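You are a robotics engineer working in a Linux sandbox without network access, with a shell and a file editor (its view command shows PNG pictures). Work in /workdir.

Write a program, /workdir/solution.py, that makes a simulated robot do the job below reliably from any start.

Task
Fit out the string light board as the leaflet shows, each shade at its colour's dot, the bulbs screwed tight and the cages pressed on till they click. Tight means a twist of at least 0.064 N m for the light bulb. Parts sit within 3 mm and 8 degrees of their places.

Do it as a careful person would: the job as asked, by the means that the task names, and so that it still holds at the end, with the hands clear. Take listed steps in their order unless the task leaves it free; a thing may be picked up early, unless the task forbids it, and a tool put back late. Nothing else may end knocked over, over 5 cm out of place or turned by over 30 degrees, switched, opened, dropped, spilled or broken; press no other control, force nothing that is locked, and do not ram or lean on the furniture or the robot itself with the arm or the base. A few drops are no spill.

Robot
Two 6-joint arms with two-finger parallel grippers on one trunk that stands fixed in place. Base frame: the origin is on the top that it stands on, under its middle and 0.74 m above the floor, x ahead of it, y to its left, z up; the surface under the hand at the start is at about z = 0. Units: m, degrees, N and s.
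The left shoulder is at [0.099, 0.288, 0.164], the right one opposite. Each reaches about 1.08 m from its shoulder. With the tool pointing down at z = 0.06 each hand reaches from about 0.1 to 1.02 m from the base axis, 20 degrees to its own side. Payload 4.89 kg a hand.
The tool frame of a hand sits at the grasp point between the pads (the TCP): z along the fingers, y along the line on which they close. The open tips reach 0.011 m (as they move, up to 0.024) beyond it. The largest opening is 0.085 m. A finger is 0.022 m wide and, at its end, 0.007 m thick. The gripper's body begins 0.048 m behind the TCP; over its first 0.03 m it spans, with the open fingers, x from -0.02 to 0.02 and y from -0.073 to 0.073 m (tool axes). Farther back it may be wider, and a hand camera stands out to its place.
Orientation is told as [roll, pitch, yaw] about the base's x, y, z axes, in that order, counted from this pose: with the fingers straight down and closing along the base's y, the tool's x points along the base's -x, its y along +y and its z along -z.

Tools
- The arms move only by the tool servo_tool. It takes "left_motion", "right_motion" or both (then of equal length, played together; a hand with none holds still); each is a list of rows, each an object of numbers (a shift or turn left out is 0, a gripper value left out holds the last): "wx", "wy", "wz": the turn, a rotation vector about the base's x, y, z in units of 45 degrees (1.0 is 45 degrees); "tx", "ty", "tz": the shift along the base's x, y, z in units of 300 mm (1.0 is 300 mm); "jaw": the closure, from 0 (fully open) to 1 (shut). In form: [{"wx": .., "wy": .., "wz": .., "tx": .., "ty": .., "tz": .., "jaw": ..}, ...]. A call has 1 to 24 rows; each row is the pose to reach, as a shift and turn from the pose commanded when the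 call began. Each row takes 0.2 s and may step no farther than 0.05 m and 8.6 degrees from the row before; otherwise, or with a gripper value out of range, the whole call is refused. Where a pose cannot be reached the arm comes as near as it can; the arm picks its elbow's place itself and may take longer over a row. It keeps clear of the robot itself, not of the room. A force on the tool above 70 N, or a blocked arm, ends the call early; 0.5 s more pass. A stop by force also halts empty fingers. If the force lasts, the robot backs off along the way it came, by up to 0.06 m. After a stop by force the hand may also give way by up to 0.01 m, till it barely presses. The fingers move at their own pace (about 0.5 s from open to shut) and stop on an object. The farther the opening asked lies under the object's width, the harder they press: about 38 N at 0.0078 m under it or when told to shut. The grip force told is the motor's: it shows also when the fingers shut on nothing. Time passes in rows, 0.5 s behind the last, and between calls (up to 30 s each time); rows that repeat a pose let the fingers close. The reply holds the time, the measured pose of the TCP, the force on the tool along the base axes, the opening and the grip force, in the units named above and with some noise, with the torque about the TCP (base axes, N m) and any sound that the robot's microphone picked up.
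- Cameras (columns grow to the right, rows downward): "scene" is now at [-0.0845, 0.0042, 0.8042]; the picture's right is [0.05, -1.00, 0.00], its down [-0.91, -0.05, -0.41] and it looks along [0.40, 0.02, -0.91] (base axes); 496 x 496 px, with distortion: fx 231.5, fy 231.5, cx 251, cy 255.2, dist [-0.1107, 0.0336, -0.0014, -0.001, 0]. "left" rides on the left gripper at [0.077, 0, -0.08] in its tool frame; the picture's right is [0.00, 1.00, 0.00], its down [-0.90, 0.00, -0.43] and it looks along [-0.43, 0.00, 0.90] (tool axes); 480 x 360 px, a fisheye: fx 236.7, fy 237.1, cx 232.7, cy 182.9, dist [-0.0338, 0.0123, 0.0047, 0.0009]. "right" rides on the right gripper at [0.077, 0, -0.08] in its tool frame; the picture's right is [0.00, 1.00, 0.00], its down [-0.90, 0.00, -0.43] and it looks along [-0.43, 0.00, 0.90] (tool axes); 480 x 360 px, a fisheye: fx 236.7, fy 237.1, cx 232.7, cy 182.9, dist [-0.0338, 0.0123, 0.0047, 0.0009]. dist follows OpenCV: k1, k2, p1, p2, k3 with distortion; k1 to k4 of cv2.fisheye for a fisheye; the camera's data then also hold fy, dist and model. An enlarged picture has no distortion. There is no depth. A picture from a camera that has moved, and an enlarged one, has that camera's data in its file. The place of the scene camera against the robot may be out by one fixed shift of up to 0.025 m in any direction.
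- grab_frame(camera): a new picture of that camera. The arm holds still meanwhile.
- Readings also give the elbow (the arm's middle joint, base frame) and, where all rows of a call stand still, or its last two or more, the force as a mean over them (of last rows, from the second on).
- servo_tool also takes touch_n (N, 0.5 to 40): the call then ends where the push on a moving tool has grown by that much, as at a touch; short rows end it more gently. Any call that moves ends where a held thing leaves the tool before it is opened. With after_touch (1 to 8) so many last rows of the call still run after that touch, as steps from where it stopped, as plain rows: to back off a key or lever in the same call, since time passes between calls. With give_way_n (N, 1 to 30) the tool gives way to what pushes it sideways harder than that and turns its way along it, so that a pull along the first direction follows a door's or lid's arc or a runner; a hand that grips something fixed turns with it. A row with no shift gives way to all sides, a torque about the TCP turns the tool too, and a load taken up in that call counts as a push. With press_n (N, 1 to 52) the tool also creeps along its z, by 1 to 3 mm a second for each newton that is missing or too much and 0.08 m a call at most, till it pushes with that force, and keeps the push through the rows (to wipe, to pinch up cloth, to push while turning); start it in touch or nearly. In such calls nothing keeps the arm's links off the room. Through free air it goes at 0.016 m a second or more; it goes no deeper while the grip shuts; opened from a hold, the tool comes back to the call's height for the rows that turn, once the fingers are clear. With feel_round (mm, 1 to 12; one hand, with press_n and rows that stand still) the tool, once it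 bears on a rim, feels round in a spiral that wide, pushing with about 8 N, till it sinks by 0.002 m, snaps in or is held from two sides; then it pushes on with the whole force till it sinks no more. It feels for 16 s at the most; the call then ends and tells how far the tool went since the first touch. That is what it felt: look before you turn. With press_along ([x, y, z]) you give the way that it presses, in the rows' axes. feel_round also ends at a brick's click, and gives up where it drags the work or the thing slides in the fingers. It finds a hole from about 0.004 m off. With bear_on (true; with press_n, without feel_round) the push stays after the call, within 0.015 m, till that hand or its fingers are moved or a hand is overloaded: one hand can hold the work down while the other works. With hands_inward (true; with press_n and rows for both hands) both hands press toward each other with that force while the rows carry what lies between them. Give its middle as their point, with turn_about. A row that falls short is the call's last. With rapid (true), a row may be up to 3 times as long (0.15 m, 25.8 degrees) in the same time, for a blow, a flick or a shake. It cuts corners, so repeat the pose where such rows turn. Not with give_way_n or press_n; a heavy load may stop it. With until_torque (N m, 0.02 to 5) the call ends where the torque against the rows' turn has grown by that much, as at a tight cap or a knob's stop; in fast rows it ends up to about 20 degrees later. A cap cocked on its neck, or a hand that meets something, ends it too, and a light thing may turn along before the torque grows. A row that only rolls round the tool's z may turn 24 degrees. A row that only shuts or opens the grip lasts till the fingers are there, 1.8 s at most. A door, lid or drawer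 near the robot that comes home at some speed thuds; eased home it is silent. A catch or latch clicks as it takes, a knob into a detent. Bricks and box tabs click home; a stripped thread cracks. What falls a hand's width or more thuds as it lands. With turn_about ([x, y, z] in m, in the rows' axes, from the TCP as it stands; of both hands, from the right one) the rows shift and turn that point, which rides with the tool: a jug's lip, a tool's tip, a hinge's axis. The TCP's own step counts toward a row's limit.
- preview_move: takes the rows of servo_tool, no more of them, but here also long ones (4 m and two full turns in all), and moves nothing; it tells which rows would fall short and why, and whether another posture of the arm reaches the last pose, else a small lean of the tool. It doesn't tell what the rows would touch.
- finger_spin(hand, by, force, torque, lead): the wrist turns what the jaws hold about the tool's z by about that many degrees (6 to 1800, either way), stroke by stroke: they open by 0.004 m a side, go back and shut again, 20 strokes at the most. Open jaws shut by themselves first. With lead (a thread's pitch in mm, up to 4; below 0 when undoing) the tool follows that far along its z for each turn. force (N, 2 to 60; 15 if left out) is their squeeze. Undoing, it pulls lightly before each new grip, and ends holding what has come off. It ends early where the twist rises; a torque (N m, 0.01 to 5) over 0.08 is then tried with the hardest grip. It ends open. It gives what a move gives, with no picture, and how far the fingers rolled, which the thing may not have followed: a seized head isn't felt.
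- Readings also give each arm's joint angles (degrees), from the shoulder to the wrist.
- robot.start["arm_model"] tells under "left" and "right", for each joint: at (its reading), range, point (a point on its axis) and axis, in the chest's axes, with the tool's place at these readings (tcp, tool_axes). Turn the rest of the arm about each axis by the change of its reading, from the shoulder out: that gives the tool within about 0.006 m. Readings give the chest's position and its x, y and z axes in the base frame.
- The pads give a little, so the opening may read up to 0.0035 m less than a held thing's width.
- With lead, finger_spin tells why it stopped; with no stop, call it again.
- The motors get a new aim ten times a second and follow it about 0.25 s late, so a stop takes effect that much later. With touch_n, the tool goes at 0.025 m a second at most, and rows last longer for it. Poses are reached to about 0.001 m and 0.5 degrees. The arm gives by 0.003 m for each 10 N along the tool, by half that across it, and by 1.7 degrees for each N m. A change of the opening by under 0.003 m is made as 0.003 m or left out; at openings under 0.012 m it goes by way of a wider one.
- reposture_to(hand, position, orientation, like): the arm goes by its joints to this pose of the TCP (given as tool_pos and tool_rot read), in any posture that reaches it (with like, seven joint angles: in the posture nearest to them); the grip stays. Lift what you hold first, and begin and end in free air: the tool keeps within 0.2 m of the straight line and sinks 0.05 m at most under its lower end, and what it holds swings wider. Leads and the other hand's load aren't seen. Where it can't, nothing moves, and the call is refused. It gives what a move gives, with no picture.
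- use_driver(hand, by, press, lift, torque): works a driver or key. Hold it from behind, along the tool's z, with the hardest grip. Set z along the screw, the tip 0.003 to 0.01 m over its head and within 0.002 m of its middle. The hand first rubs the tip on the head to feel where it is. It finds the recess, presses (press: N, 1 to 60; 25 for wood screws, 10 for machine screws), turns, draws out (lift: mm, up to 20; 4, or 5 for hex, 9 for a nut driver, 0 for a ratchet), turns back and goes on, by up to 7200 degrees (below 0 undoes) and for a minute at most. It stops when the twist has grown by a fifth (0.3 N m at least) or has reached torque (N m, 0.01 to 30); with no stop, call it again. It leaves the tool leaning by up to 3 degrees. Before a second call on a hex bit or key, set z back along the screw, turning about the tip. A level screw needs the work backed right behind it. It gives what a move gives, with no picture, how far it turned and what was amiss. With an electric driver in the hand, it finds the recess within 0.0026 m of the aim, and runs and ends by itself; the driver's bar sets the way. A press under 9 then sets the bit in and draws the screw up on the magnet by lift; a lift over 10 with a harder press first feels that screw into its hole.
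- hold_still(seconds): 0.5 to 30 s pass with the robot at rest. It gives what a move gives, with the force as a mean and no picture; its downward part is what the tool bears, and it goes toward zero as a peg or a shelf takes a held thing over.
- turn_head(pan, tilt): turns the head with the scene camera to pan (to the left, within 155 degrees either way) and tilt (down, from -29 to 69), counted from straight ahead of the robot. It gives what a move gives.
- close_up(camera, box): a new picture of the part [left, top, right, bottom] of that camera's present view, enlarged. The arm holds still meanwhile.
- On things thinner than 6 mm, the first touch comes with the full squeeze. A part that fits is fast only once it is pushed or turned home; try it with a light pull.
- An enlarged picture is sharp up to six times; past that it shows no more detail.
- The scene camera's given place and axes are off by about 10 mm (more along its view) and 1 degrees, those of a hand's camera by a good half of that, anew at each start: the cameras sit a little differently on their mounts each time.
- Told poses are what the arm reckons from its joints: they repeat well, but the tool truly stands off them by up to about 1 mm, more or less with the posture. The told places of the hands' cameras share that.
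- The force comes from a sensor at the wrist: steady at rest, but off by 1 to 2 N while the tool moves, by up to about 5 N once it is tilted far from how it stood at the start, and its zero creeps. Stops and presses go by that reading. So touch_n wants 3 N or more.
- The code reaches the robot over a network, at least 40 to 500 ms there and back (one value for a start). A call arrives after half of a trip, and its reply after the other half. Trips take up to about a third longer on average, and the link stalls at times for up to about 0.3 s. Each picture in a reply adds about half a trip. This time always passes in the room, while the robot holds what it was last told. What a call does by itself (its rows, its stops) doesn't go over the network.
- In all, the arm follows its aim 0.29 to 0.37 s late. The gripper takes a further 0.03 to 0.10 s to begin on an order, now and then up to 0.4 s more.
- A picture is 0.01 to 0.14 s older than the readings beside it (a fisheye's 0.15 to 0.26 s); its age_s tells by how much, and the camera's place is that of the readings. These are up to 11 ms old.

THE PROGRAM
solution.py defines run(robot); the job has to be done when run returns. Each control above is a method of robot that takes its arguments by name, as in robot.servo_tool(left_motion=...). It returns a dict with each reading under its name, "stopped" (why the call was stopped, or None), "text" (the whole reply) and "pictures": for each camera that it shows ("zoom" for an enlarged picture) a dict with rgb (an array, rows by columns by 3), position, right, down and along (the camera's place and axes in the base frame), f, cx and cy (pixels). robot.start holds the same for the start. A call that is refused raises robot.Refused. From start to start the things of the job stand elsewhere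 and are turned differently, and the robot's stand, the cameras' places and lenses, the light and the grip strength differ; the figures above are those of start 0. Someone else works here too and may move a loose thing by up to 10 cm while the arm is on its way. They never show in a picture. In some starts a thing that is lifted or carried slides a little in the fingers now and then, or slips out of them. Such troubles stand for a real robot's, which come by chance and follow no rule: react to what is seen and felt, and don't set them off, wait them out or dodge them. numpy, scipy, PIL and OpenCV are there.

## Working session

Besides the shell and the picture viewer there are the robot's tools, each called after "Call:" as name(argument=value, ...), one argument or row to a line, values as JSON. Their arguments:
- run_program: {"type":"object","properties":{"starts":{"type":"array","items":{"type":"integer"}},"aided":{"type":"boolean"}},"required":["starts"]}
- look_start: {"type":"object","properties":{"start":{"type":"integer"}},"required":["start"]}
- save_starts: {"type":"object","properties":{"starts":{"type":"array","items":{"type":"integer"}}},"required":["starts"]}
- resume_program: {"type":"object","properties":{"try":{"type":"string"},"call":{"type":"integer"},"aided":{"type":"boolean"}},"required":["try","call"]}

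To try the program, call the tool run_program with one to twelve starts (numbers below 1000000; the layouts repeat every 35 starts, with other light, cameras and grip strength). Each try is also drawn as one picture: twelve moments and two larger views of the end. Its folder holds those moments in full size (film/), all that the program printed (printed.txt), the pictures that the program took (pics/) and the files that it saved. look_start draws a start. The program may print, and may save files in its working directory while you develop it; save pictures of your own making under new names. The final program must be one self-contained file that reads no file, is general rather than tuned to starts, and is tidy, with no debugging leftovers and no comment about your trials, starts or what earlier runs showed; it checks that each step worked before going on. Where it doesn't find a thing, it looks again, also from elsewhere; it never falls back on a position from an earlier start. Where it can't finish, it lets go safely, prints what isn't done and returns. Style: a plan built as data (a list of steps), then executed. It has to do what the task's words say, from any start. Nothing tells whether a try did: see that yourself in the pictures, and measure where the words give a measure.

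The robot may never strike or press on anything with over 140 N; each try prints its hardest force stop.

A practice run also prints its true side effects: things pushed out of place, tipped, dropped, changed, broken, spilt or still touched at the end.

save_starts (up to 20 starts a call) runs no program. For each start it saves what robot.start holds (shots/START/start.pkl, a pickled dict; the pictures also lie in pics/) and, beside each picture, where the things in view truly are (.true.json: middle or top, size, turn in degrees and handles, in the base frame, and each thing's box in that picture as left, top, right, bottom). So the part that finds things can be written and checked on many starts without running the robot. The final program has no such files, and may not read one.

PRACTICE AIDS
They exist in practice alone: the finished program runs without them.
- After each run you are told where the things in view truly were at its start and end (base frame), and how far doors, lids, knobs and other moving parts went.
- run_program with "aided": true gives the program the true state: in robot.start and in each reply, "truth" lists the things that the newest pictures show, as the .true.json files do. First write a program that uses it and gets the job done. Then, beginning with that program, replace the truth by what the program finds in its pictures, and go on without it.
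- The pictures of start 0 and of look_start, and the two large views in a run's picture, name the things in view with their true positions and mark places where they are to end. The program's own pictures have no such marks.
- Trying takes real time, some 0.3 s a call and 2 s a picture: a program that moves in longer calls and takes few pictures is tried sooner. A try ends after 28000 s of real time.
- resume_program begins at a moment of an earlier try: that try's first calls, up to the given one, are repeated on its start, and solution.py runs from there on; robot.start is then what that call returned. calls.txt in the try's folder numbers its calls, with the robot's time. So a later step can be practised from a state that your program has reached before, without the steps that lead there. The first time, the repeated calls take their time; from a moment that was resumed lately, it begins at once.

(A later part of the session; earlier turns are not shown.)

Call:
run_program(
  starts=[300,302,304,306,309,311,313,316,319,322,328,331],
  aided=true,
)

```text
start 300: the program ran to its end; ended at 1821 s after 819 calls; force stops 0; side effects: none; picture: runs/051_start300/film.png
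truly, at the start (base frame, m): light board middle [0.37, 0.03, 0.031], turned -90.0 degrees; sealing ring middle [0.174, 0.133, 0.004], turned -48.0 degrees; red shade middle [0.178, -0.332, 0.009], turned -160.0 degrees; sealing ring middle [0.288, 0.158, 0.004], turned -159.0 degrees; yellow shade middle [0.09, 0.179, 0.009], turned 145.0 degrees; sealing ring middle [0.19, 0.011, 0.004], turned 160.0 degrees; green shade middle [0.21, 0.343, 0.009], turned 54.0 degrees; sealing ring middle [0.288, 0.006, 0.004], turned -95.0 degrees; blue shade middle [0.23, -0.184, 0.009], turned -165.0 degrees; sealing ring middle [0.253, -0.067, 0.004], turned -69.0 degrees; pink shade middle [0.304, 0.439, 0.009], turned 68.0 degrees; light bulb middle [0.448, 0.218, 0.019], turned 11.0 degrees; bulb cage middle [0.35, 0.338, 0.025], turned -46.0 degrees; light bulb middle [0.463, 0.087, 0.044], turned -89.0 degrees; bulb cage middle [0.492, 0.439, 0.025], turned -27.0 degrees; light bulb middle [0.464, 0.029, 0.044], turned -89.0 degrees
truly, at the end (base frame, m): light board middle [0.37, 0.03, 0.031], turned -90.0 degrees; sealing ring middle [0.174, 0.133, 0.004], turned -48.0 degrees; red shade middle [0.178, -0.332, 0.009], turned -160.0 degrees; yellow shade middle [0.371, 0.122, 0.062], turned 176.0 degrees; sealing ring middle [0.19, 0.011, 0.004], turned 160.0 degrees; green shade middle [0.37, 0.044, 0.062], turned 36.0 degrees; blue shade middle [0.369, -0.033, 0.062], turned 132.0 degrees; pink shade middle [0.304, 0.439, 0.009], turned 68.0 degrees; light bulb middle [0.448, 0.218, 0.019], turned 11.0 degrees; bulb cage middle [0.34, 0.334, 0.025], turned -137.0 degrees; light bulb middle [0.37, 0.044, 0.08], turned -128.0 degrees; bulb cage middle [0.371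, 0.122, 0.095], turned 143.0 degrees; light bulb middle [0.37, 0.122, 0.08], turned -104.0 degrees; bulb cage middle [0.37, 0.044, 0.095], turned 108.0 degrees; light bulb middle [0.37, -0.034, 0.08], turned -17.0 degrees; bulb cage middle [0.086, -0.019, 0.025], turned 81.0 degrees
LOST cage 782
calls 819 t 1821 pics 203 cpu 230

start 302: the program ran to its end; ended at 1781 s after 810 calls; force stops 0; side effects: none; picture: runs/051_start302/film.png
truly, at the start (base frame, m): light board middle [0.37, -0.07, 0.031], turned -90.0 degrees; sealing ring middle [0.17, -0.06, 0.004], turned 20.0 degrees; red shade middle [0.293, -0.427, 0.009], turned 103.0 degrees; sealing ring middle [0.284, 0.052, 0.004], turned -112.0 degrees; yellow shade middle [0.203, 0.123, 0.009], turned -29.0 degrees; sealing ring middle [0.278, -0.009, 0.004], turned 106.0 degrees; green shade middle [0.202, 0.239, 0.009], turned -82.0 degrees; sealing ring middle [0.229, -0.125, 0.004], turned -88.0 degrees; blue shade middle [0.089, -0.167, 0.009], turned -142.0 degrees; sealing ring middle [0.252, -0.198, 0.004], turned -124.0 degrees; pink shade middle [0.301, 0.249, 0.009], turned -12.0 degrees; light bulb middle [0.473, 0.096, 0.019], turned -17.0 degrees; bulb cage middle [0.383, 0.274, 0.025], turned 100.0 degrees; light bulb middle [0.434, -0.004, 0.019], turned 88.0 degrees; bulb cage middle [0.411, 0.378, 0.025], turned 75.0 degrees; light bulb middle [0.48, -0.07, 0.044], turned -90.0 degrees
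truly, at the end (base frame, m): light board middle [0.369, -0.069, 0.031], turned -90.0 degrees; red shade middle [0.293, -0.427, 0.009], turned 103.0 degrees; sealing ring middle [0.284, 0.052, 0.004], turned -112.0 degrees; yellow shade middle [0.369, 0.023, 0.062], turned -70.0 degrees; green shade middle [0.369, -0.054, 0.062], turned -22.0 degrees; blue shade middle [0.369, -0.133, 0.062], turned 161.0 degrees; sealing ring middle [0.252, -0.198, 0.004], turned -124.0 degrees; pink shade middle [0.301, 0.249, 0.009], turned -12.0 degrees; light bulb middle [0.473, 0.096, 0.019], turned -17.0 degrees; bulb cage middle [0.383, 0.274, 0.025], turned 100.0 degrees; light bulb middle [0.369, -0.133, 0.08], turned -5.0 degrees; bulb cage middle [0.369, -0.133, 0.095], turned -174.0 degrees; light bulb middle [0.369, -0.055, 0.08], turned -56.0 degrees; bulb cage middle [0.369, -0.054, 0.095], turned 9.0 degrees; light bulb middle [0.369, 0.023, 0.08], turned -2.0 degrees; bulb cage middle [0.511, -0.448, 0.025], turned -127.0 degrees
calls 810 t 1781 pics 201 cpu 230

start 304: the program ran to its end; ended at 1555 s after 716 calls; force stops 0; side effects: none; picture: runs/051_start304/film.png
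truly, at the start (base frame, m): light board middle [0.37, -0.02, 0.031], turned -90.0 degrees; sealing ring middle [0.271, 0.084, 0.004], turned -6.0 degrees; red shade middle [0.19, -0.328, 0.009], turned -92.0 degrees; sealing ring middle [0.189, -0.022, 0.004], turned 132.0 degrees; yellow shade middle [0.259, 0.204, 0.009], turned -57.0 degrees; sealing ring middle [0.276, -0.014, 0.004], turned -139.0 degrees; green shade middle [0.147, 0.309, 0.009], turned -77.0 degrees; sealing ring middle [0.214, -0.097, 0.004], turned 108.0 degrees; blue shade middle [0.242, -0.23, 0.009], turned -83.0 degrees; sealing ring middle [0.156, -0.11, 0.004], turned 169.0 degrees; pink shade middle [0.303, 0.401, 0.009], turned -99.0 degrees; light bulb middle [0.477, 0.177, 0.018], turned 70.0 degrees; bulb cage middle [0.351, 0.277, 0.038], turned -73.0 degrees; light bulb middle [0.481, 0.031, 0.044], turned -91.0 degrees; bulb cage middle [0.414, 0.383, 0.025], turned -43.0 degrees; light bulb middle [0.479, -0.027, 0.044], turned -91.0 degrees
truly, at the end (base frame, m): light board middle [0.369, -0.02, 0.031], turned -90.0 degrees; red shade middle [0.19, -0.328, 0.009], turned -92.0 degrees; yellow shade middle [0.369, 0.071, 0.062], turned -56.0 degrees; green shade middle [0.369, -0.007, 0.062], turned 125.0 degrees; sealing ring middle [0.214, -0.097, 0.004], turned 108.0 degrees; blue shade middle [0.37, -0.084, 0.062], turned -106.0 degrees; sealing ring middle [0.156, -0.11, 0.004], turned 169.0 degrees; pink shade middle [0.303, 0.401, 0.009], turned -99.0 degrees; light bulb middle [0.477, 0.177, 0.018], turned 70.0 degrees; bulb cage middle [0.369, -0.007, 0.095], turned -92.0 degrees; light bulb middle [0.48, 0.031, 0.044], turned -91.0 degrees; bulb cage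 middle [0.369, 0.071, 0.095], turned 23.0 degrees; light bulb middle [0.369, -0.084, 0.08], turned -159.0 degrees; bulb cage middle [0.48, 0.246, 0.025], turned 19.0 degrees; light bulb middle [0.369, 0.072, 0.08], turned -15.0 degrees; bulb cage middle [0.354, -0.406, 0.025], turned 78.0 degrees
calls 716 t 1555 pics 162 cpu 168

start 306: the program ran to its end; ended at 2379 s after 1081 calls; force stops 0; side effects: sl cage4 is still touched; picture: runs/051_start306/film.png
truly, at the start (base frame, m): light board middle [0.37, 0.03, 0.031], turned -90.0 degrees; sealing ring middle [0.268, 0.177, 0.004], turned -90.0 degrees; red shade middle [0.202, -0.368, 0.009], turned 122.0 degrees; sealing ring middle [0.277, 0.099, 0.004], turned -72.0 degrees; yellow shade middle [0.162, 0.245, 0.009], turned 117.0 degrees; sealing ring middle [0.202, -0.065, 0.004], turned -89.0 degrees; green shade middle [0.194, 0.343, 0.009], turned 10.0 degrees; sealing ring middle [0.282, 0.027, 0.004], turned -154.0 degrees; blue shade middle [0.165, -0.186, 0.009], turned 117.0 degrees; sealing ring middle [0.278, -0.066, 0.004], turned -101.0 degrees; pink shade middle [0.297, 0.411, 0.009], turned -91.0 degrees; light bulb middle [0.447, 0.194, 0.018], turned -52.0 degrees; bulb cage middle [0.458, 0.386, 0.025], turned 68.0 degrees; light bulb middle [0.479, 0.085, 0.044], turned -90.0 degrees; bulb cage middle [0.459, 0.503, 0.025], turned 8.0 degrees; light bulb middle [0.479, 0.027, 0.044], turned -90.0 degrees
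truly, at the end (base frame, m): light board middle [0.368, 0.032, 0.031], turned -90.0 degrees; sealing ring middle [0.268, 0.177, 0.004], turned -90.0 degrees; red shade middle [0.202, -0.368, 0.009], turned 122.0 degrees; yellow shade middle [0.366, 0.124, 0.062], turned 134.0 degrees; sealing ring middle [0.202, -0.065, 0.004], turned -89.0 degrees; green shade middle [0.345, 0.025, 0.049], turned -34.0 degrees; blue shade middle [0.368, -0.034, 0.062], turned 90.0 degrees; sealing ring middle [0.368, 0.047, 0.049], turned -44.0 degrees; pink shade middle [0.297, 0.411, 0.009], turned -91.0 degrees; light bulb middle [0.368, -0.032, 0.08], turned -11.0 degrees; bulb cage middle [0.366, 0.124, 0.095], turned -81.0 degrees; light bulb middle [0.479, 0.085, 0.044], turned -90.0 degrees; bulb cage middle [0.429, 0.502, 0.025], turned 97.0 degrees; light bulb middle [0.428, -0.066, 0.018], turned 172.0 degrees; bulb cage middle [0.476, 0.284, 0.025], turned 173.0 degrees; light bulb middle [0.368, 0.124, 0.08], turned -6.0 degrees
ABORTED
calls 1081 t 2378 pics 292 cpu 371

start 309: the program ran to its end; ended at 1967 s after 967 calls; force stops 0; side effects: none; picture: runs/051_start309/film.png
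truly, at the start (base frame, m): light board middle [0.37, -0.47, 0.031], turned -90.0 degrees; sealing ring middle [0.179, -0.357, 0.004], turned 38.0 degrees; red shade middle [0.226, -0.78, 0.009], turned -107.0 degrees; sealing ring middle [0.229, -0.436, 0.004], turned -67.0 degrees; yellow shade middle [0.137, -0.27, 0.009], turned 17.0 degrees; sealing ring middle [0.188, -0.505, 0.004], turned 156.0 degrees; green shade middle [0.186, -0.1, 0.009], turned -176.0 degrees; sealing ring middle [0.251, -0.535, 0.004], turned -66.0 degrees; blue shade middle [0.114, -0.69, 0.009], turned 77.0 degrees; sealing ring middle [0.157, -0.575, 0.004], turned 23.0 degrees; pink shade middle [0.143, -0.002, 0.009], turned 171.0 degrees; light bulb middle [0.463, -0.258, 0.019], turned 3.0 degrees; bulb cage middle [0.286, -0.162, 0.038], turned -68.0 degrees; light bulb middle [0.48, -0.412, 0.044], turned -90.0 degrees; bulb cage middle [0.387, -0.045, 0.025], turned 126.0 degrees; light bulb middle [0.48, -0.47, 0.044], turned -90.0 degrees
truly, at the end (base frame, m): light board middle [0.374, -0.467, 0.031], turned -90.0 degrees; sealing ring middle [0.179, -0.357, 0.004], turned 38.0 degrees; red shade middle [0.226, -0.78, 0.009], turned -107.0 degrees; yellow shade middle [0.373, -0.375, 0.062], turned 39.0 degrees; sealing ring middle [0.188, -0.505, 0.004], turned 156.0 degrees; green shade middle [0.374, -0.453, 0.062], turned -113.0 degrees; blue shade middle [0.373, -0.531, 0.062], turned 106.0 degrees; pink shade middle [0.143, -0.002, 0.009], turned 171.0 degrees; light bulb middle [0.461, -0.216, 0.018], turned 90.0 degrees; bulb cage middle [0.373, -0.375, 0.095], turned -22.0 degrees; light bulb middle [0.374, -0.453, 0.08], turned -108.0 degrees; bulb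 cage middle [0.373, -0.531, 0.095], turned 50.0 degrees; light bulb middle [0.374, -0.531, 0.08], turned -69.0 degrees; bulb cage middle [0.374, -0.453, 0.095], turned -172.0 degrees; light bulb middle [0.374, -0.375, 0.08], turned 47.0 degrees; bulb cage middle [0.368, -0.863, 0.025], turned 25.0 degrees
calls 967 t 1967 pics 266 cpu 345

start 311: the program ran to its end; ended at 1997 s after 843 calls; force stops 0; side effects: none; picture: runs/051_start311/film.png
truly, at the start (base frame, m): light board middle [0.37, -0.07, 0.031], turned -90.0 degrees; sealing ring middle [0.201, 0.022, 0.004], turned 178.0 degrees; red shade middle [0.306, -0.475, 0.009], turned -161.0 degrees; sealing ring middle [0.276, -0.037, 0.004], turned -84.0 degrees; yellow shade middle [0.188, 0.151, 0.009], turned 150.0 degrees; sealing ring middle [0.267, -0.117, 0.004], turned -90.0 degrees; green shade middle [0.178, 0.25, 0.009], turned 86.0 degrees; sealing ring middle [0.183, -0.154, 0.004], turned 110.0 degrees; blue shade middle [0.191, -0.291, 0.009], turned 112.0 degrees; sealing ring middle [0.271, -0.177, 0.004], turned -80.0 degrees; pink shade middle [0.188, 0.366, 0.009], turned 67.0 degrees; light bulb middle [0.461, 0.165, 0.018], turned -178.0 degrees; bulb cage middle [0.281, 0.248, 0.038], turned -119.0 degrees; light bulb middle [0.476, 0.019, 0.044], turned -86.0 degrees; bulb cage middle [0.511, 0.322, 0.025], turned 106.0 degrees; light bulb middle [0.48, -0.039, 0.044], turned -86.0 degrees
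truly, at the end (base frame, m): light board middle [0.37, -0.068, 0.031], turned -90.0 degrees; red shade middle [0.306, -0.475, 0.009], turned -161.0 degrees; yellow shade middle [0.37, 0.023, 0.062], turned 149.0 degrees; sealing ring middle [0.267, -0.117, 0.004], turned -90.0 degrees; green shade middle [0.371, -0.054, 0.062], turned 96.0 degrees; blue shade middle [0.37, -0.133, 0.062], turned -101.0 degrees; sealing ring middle [0.271, -0.177, 0.004], turned -80.0 degrees; pink shade middle [0.188, 0.366, 0.009], turned 67.0 degrees; light bulb middle [0.461, 0.165, 0.018], turned -178.0 degrees; bulb cage middle [0.37, 0.023, 0.095], turned -119.0 degrees; light bulb middle [0.37, 0.024, 0.08], turned -18.0 degrees; bulb cage middle [0.371, -0.054, 0.095], turned -37.0 degrees; light bulb middle [0.37, -0.054, 0.08], turned -18.0 degrees; bulb cage middle [0.527, 0.222, 0.025], turned -7.0 degrees; light bulb middle [0.37, -0.132, 0.08], turned -76.0 degrees; bulb cage middle [0.288, -0.061, 0.025], turned 123.0 degrees
calls 843 t 1997 pics 216 cpu 234

start 313: the program ran to its end; ended at 1695 s after 805 calls; force stops 0; side effects: none; picture: runs/051_start313/film.png
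truly, at the start (base frame, m): light board middle [0.37, -0.07, 0.031], turned -90.0 degrees; sealing ring middle [0.29, 0.138, 0.004], turned -89.0 degrees; red shade middle [0.22, -0.395, 0.009], turned -36.0 degrees; sealing ring middle [0.225, 0.046, 0.004], turned 134.0 degrees; yellow shade middle [0.204, 0.144, 0.009], turned -31.0 degrees; sealing ring middle [0.2, -0.136, 0.004], turned 63.0 degrees; green shade middle [0.23, 0.237, 0.009], turned -103.0 degrees; sealing ring middle [0.272, -0.119, 0.004], turned -73.0 degrees; blue shade middle [0.219, -0.301, 0.009], turned -86.0 degrees; sealing ring middle [0.235, -0.209, 0.004], turned -104.0 degrees; pink shade middle [0.177, 0.354, 0.009], turned 135.0 degrees; light bulb middle [0.461, 0.097, 0.044], turned -85.0 degrees; bulb cage middle [0.351, 0.275, 0.038], turned -99.0 degrees; light bulb middle [0.466, 0.039, 0.044], turned -85.0 degrees; bulb cage middle [0.423, 0.369, 0.025], turned 47.0 degrees; light bulb middle [0.471, -0.019, 0.044], turned -85.0 degrees
truly, at the end (base frame, m): light board middle [0.368, -0.071, 0.031], turned -90.0 degrees; sealing ring middle [0.291, 0.138, 0.004], turned -104.0 degrees; red shade middle [0.22, -0.395, 0.009], turned -36.0 degrees; yellow shade middle [0.368, 0.021, 0.062], turned -70.0 degrees; green shade middle [0.368, -0.056, 0.062], turned -2.0 degrees; blue shade middle [0.368, -0.134, 0.062], turned -129.0 degrees; sealing ring middle [0.235, -0.209, 0.004], turned -104.0 degrees; pink shade middle [0.177, 0.354, 0.009], turned 135.0 degrees; light bulb middle [0.368, -0.057, 0.08], turned -76.0 degrees; bulb cage middle [0.368, -0.056, 0.095], turned -164.0 degrees; light bulb middle [0.369, 0.021, 0.08], turned -148.0 degrees; bulb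 cage middle [0.368, -0.134, 0.095], turned -3.0 degrees; light bulb middle [0.471, -0.019, 0.044], turned -85.0 degrees; bulb cage middle [0.458, 0.208, 0.025], turned 0.0 degrees; light bulb middle [0.368, -0.135, 0.08], turned 23.0 degrees; bulb cage middle [0.368, 0.021, 0.095], turned -82.0 degrees
calls 805 t 1695 pics 211 cpu 236

start 316: the program ran to its end; ended at 2517 s after 1013 calls; force stops 0; side effects: none; picture: runs/051_start316/film.png
truly, at the start (base frame, m): light board middle [0.375, -0.157, 0.031], turned -89.0 degrees; sealing ring middle [0.271, -0.066, 0.004], turned -95.0 degrees; sealing ring middle [0.162, -0.082, 0.004], turned 128.0 degrees; yellow shade middle [0.266, 0.043, 0.009], turned -117.0 degrees; sealing ring middle [0.173, -0.166, 0.004], turned -174.0 degrees; green shade middle [0.223, 0.162, 0.009], turned -87.0 degrees; sealing ring middle [0.242, -0.175, 0.004], turned -169.0 degrees; blue shade middle [0.265, -0.427, 0.009], turned -69.0 degrees; sealing ring middle [0.284, -0.265, 0.004], turned -96.0 degrees; pink shade middle [0.292, 0.293, 0.009], turned -5.0 degrees; light bulb middle [0.491, -0.052, 0.044], turned -89.0 degrees; bulb cage middle [0.342, 0.151, 0.025], turned 140.0 degrees; light bulb middle [0.492, -0.11, 0.044], turned -89.0 degrees; bulb cage middle [0.461, 0.165, 0.025], turned -46.0 degrees; light bulb middle [0.492, -0.168, 0.044], turned -89.0 degrees; bulb cage middle [0.472, 0.067, 0.038], turned -72.0 degrees
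truly, at the end (base frame, m): light board middle [0.378, -0.156, 0.031], turned -89.0 degrees; yellow shade middle [0.377, -0.064, 0.062], turned 154.0 degrees; sealing ring middle [0.173, -0.166, 0.004], turned -174.0 degrees; green shade middle [0.378, -0.143, 0.062], turned -155.0 degrees; blue shade middle [0.379, -0.22, 0.062], turned -15.0 degrees; sealing ring middle [0.284, -0.265, 0.004], turned -96.0 degrees; pink shade middle [0.292, 0.293, 0.009], turned -5.0 degrees; light bulb middle [0.446, -0.103, 0.018], turned 23.0 degrees; bulb cage middle [0.342, 0.151, 0.025], turned 140.0 degrees; light bulb middle [0.492, -0.11, 0.044], turned -89.0 degrees; bulb cage middle [0.461, 0.165, 0.025], turned -46.0 degrees; light bulb middle [0.493, -0.168, 0.044], turned -89.0 degrees; bulb cage middle [0.472, 0.067, 0.038], turned -72.0 degrees; light bulb middle [0.377, -0.064, 0.08], turned 37.0 degrees; bulb cage middle [0.367, -0.49, 0.025], turned -80.0 degrees; light bulb middle [0.476, -0.344, 0.019], turned -23.0 degrees
ABORTED
calls 1013 t 2517 pics 363 cpu 619

start 319: the program ran to its end; ended at 1930 s after 788 calls; force stops 0; side effects: none; picture: runs/051_start319/film.png
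truly, at the start (base frame, m): light board middle [0.357, -0.029, 0.031], turned -91.0 degrees; sealing ring middle [0.099, 0.047, 0.004], turned -99.0 degrees; red shade middle [0.188, -0.369, 0.009], turned 14.0 degrees; sealing ring middle [0.17, 0.075, 0.004], turned -164.0 degrees; yellow shade middle [0.207, 0.198, 0.009], turned -153.0 degrees; sealing ring middle [0.272, 0.089, 0.004], turned -106.0 degrees; green shade middle [0.207, 0.325, 0.009], turned 169.0 degrees; sealing ring middle [0.259, 0.007, 0.004], turned 170.0 degrees; blue shade middle [0.228, -0.234, 0.009], turned 171.0 degrees; sealing ring middle [0.258, -0.054, 0.004], turned -167.0 degrees; pink shade middle [0.385, 0.401, 0.009], turned -35.0 degrees; light bulb middle [0.475, 0.152, 0.044], turned -88.0 degrees; bulb cage middle [0.325, 0.279, 0.025], turned 132.0 degrees; light bulb middle [0.477, 0.094, 0.044], turned -88.0 degrees; bulb cage middle [0.548, 0.361, 0.025], turned 133.0 degrees; light bulb middle [0.479, 0.036, 0.044], turned -88.0 degrees
truly, at the end (base frame, m): light board middle [0.356, -0.027, 0.031], turned -90.0 degrees; sealing ring middle [0.099, 0.047, 0.004], turned -99.0 degrees; red shade middle [0.188, -0.369, 0.009], turned 14.0 degrees; yellow shade middle [0.357, 0.065, 0.062], turned -101.0 degrees; green shade middle [0.356, -0.013, 0.062], turned 150.0 degrees; blue shade middle [0.356, -0.091, 0.062], turned 129.0 degrees; sealing ring middle [0.258, -0.054, 0.004], turned -167.0 degrees; pink shade middle [0.385, 0.401, 0.009], turned -35.0 degrees; light bulb middle [0.356, -0.013, 0.08], turned -10.0 degrees; bulb cage middle [0.325, 0.279, 0.025], turned 132.0 degrees; light bulb middle [0.356, -0.091, 0.08], turned -159.0 degrees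; bulb cage middle [0.548, 0.361, 0.025], turned 133.0 degrees; light bulb middle [0.479, 0.036, 0.044], turned -88.0 degrees; bulb cage middle [0.356, -0.091, 0.095], turned -31.0 degrees; light bulb middle [0.357, 0.065, 0.08], turned -11.0 degrees; bulb cage middle [0.357, 0.065, 0.095], turned 10.0 degrees
calls 788 t 1929 pics 210 cpu 249

start 322: the program ran to its end; ended at 2310 s after 946 calls; force stops 0; side effects: none; picture: runs/051_start322/film.png
truly, at the start (base frame, m): light board middle [0.358, -0.074, 0.031], turned -91.0 degrees; sealing ring middle [0.14, -0.027, 0.004], turned -90.0 degrees; red shade middle [0.268, -0.42, 0.009], turned -141.0 degrees; sealing ring middle [0.208, -0.003, 0.004], turned -93.0 degrees; yellow shade middle [0.23, 0.146, 0.009], turned 175.0 degrees; sealing ring middle [0.262, -0.112, 0.004], turned -143.0 degrees; green shade middle [0.136, 0.27, 0.009], turned -78.0 degrees; sealing ring middle [0.181, -0.094, 0.004], turned 169.0 degrees; blue shade middle [0.247, -0.291, 0.009], turned 172.0 degrees; sealing ring middle [0.231, -0.202, 0.004], turned -32.0 degrees; pink shade middle [0.201, 0.362, 0.009], turned -77.0 degrees; light bulb middle [0.449, 0.057, 0.044], turned -81.0 degrees; bulb cage middle [0.293, 0.26, 0.025], turned -40.0 degrees; light bulb middle [0.458, -0.001, 0.044], turned -81.0 degrees; bulb cage middle [0.419, 0.246, 0.025], turned 94.0 degrees; light bulb middle [0.466, -0.058, 0.044], turned -81.0 degrees
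truly, at the end (base frame, m): light board middle [0.357, -0.074, 0.031], turned -91.0 degrees; sealing ring middle [0.14, -0.027, 0.004], turned -90.0 degrees; red shade middle [0.268, -0.42, 0.009], turned -141.0 degrees; sealing ring middle [0.358, 0.018, 0.049], turned 155.0 degrees; yellow shade middle [0.403, 0.022, 0.028], turned 118.0 degrees; sealing ring middle [0.357, -0.059, 0.049], turned 175.0 degrees; green shade middle [0.358, -0.06, 0.062], turned -178.0 degrees; blue shade middle [0.357, -0.137, 0.062], turned 158.0 degrees; sealing ring middle [0.231, -0.202, 0.004], turned -32.0 degrees; pink shade middle [0.201, 0.362, 0.009], turned -77.0 degrees; light bulb middle [0.449, 0.057, 0.044], turned -81.0 degrees; bulb cage middle [0.293, 0.26, 0.025], turned -40.0 degrees; light bulb middle [0.458, 0.0, 0.044], turned -80.0 degrees; bulb cage middle [0.419, 0.246, 0.025], turned 94.0 degrees; light bulb middle [0.467, -0.058, 0.044], turned -81.0 degrees; bulb cage middle [0.474, 0.137, 0.025], turned 4.0 degrees
ABORTED
calls 946 t 2309 pics 368 cpu 551

start 328: the program ran to its end; ended at 2387 s after 1113 calls; force stops 0; side effects: sl cage0 is still touched; picture: runs/051_start328/film.png
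truly, at the start (base frame, m): light board middle [0.332, -0.132, 0.031], turned -88.0 degrees; sealing ring middle [0.207, -0.011, 0.004], turned -10.0 degrees; red shade middle [0.205, -0.422, 0.009], turned 155.0 degrees; sealing ring middle [0.092, 0.005, 0.004], turned 61.0 degrees; yellow shade middle [0.226, 0.146, 0.009], turned -83.0 degrees; sealing ring middle [0.224, -0.073, 0.004], turned -97.0 degrees; green shade middle [0.2, 0.241, 0.009], turned -82.0 degrees; sealing ring middle [0.229, -0.164, 0.004], turned 145.0 degrees; blue shade middle [0.219, -0.29, 0.009], turned -108.0 degrees; sealing ring middle [0.103, -0.157, 0.004], turned -37.0 degrees; pink shade middle [0.193, 0.372, 0.009], turned -68.0 degrees; light bulb middle [0.433, 0.008, 0.044], turned -93.0 degrees; bulb cage middle [0.29, 0.229, 0.025], turned -179.0 degrees; light bulb middle [0.43, -0.05, 0.044], turned -93.0 degrees; bulb cage middle [0.394, 0.265, 0.025], turned -2.0 degrees; light bulb middle [0.428, -0.108, 0.044], turned -93.0 degrees
truly, at the end (base frame, m): light board middle [0.336, -0.13, 0.031], turned -88.0 degrees; sealing ring middle [0.337, -0.194, 0.049], turned -67.0 degrees; red shade middle [0.205, -0.422, 0.009], turned 155.0 degrees; sealing ring middle [0.092, 0.005, 0.004], turned 61.0 degrees; yellow shade middle [0.333, -0.038, 0.062], turned -140.0 degrees; green shade middle [0.334, -0.116, 0.062], turned -86.0 degrees; blue shade middle [0.374, -0.161, 0.029], turned -113.0 degrees; sealing ring middle [0.103, -0.157, 0.004], turned -37.0 degrees; pink shade middle [0.193, 0.372, 0.009], turned -68.0 degrees; light bulb middle [0.333, -0.038, 0.08], turned -18.0 degrees; bulb cage middle [0.338, -0.193, 0.089], turned -40.0 degrees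; light bulb middle [0.335, -0.116, 0.08], turned -28.0 degrees; bulb cage middle [0.394, 0.265, 0.025], turned -2.0 degrees; light bulb middle [0.338, -0.194, 0.08], turned 142.0 degrees; bulb cage middle [0.334, -0.116, 0.095], turned -176.0 degrees; light bulb middle [0.427, -0.166, 0.044], turned -92.0 degrees
ABORTED
calls 1113 t 2387 pics 337 cpu 460

start 331: the program ran to its end; ended at 2281 s after 912 calls; force stops 0; side effects: none; picture: runs/051_start331/film.png
truly, at the start (base frame, m): light board middle [0.37, 0.03, 0.031], turned -90.0 degrees; sealing ring middle [0.262, 0.037, 0.004], turned 8.0 degrees; red shade middle [0.15, -0.29, 0.009], turned 35.0 degrees; sealing ring middle [0.275, 0.131, 0.004], turned -121.0 degrees; yellow shade middle [0.259, 0.246, 0.009], turned -111.0 degrees; sealing ring middle [0.211, 0.132, 0.004], turned -9.0 degrees; green shade middle [0.312, 0.358, 0.009], turned -104.0 degrees; sealing ring middle [0.205, -0.118, 0.004], turned -3.0 degrees; blue shade middle [0.247, -0.201, 0.009], turned -141.0 degrees; sealing ring middle [0.277, -0.081, 0.004], turned 67.0 degrees; pink shade middle [0.195, 0.363, 0.009], turned -9.0 degrees; light bulb middle [0.478, 0.164, 0.044], turned -86.0 degrees; bulb cage middle [0.417, 0.371, 0.025], turned 129.0 degrees; light bulb middle [0.482, 0.106, 0.044], turned -86.0 degrees; bulb cage middle [0.425, 0.47, 0.025], turned -1.0 degrees; light bulb middle [0.487, 0.048, 0.044], turned -86.0 degrees
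truly, at the end (base frame, m): light board middle [0.37, 0.033, 0.031], turned -90.0 degrees; red shade middle [0.15, -0.29, 0.009], turned 35.0 degrees; yellow shade middle [0.371, 0.125, 0.062], turned -162.0 degrees; sealing ring middle [0.211, 0.132, 0.004], turned -9.0 degrees; green shade middle [0.37, 0.048, 0.062], turned -26.0 degrees; sealing ring middle [0.205, -0.118, 0.004], turned -3.0 degrees; blue shade middle [0.37, -0.03, 0.062], turned 119.0 degrees; pink shade middle [0.195, 0.363, 0.009], turned -9.0 degrees; light bulb middle [0.371, 0.125, 0.08], turned -81.0 degrees; bulb cage middle [0.37, 0.048, 0.095], turned 5.0 degrees; light bulb middle [0.37, 0.047, 0.08], turned -161.0 degrees; bulb cage middle [0.425, 0.47, 0.025], turned -1.0 degrees; light bulb middle [0.37, -0.031, 0.08], turned -79.0 degrees; bulb cage middle [0.371, 0.125, 0.095], turned -148.0 degrees; light bulb middle [0.431, 0.134, 0.019], turned 3.0 degrees; bulb cage middle [0.37, -0.03, 0.095], turned 32.0 degrees
LOST bulb 633
calls 912 t 2281 pics 227 cpu 277
```

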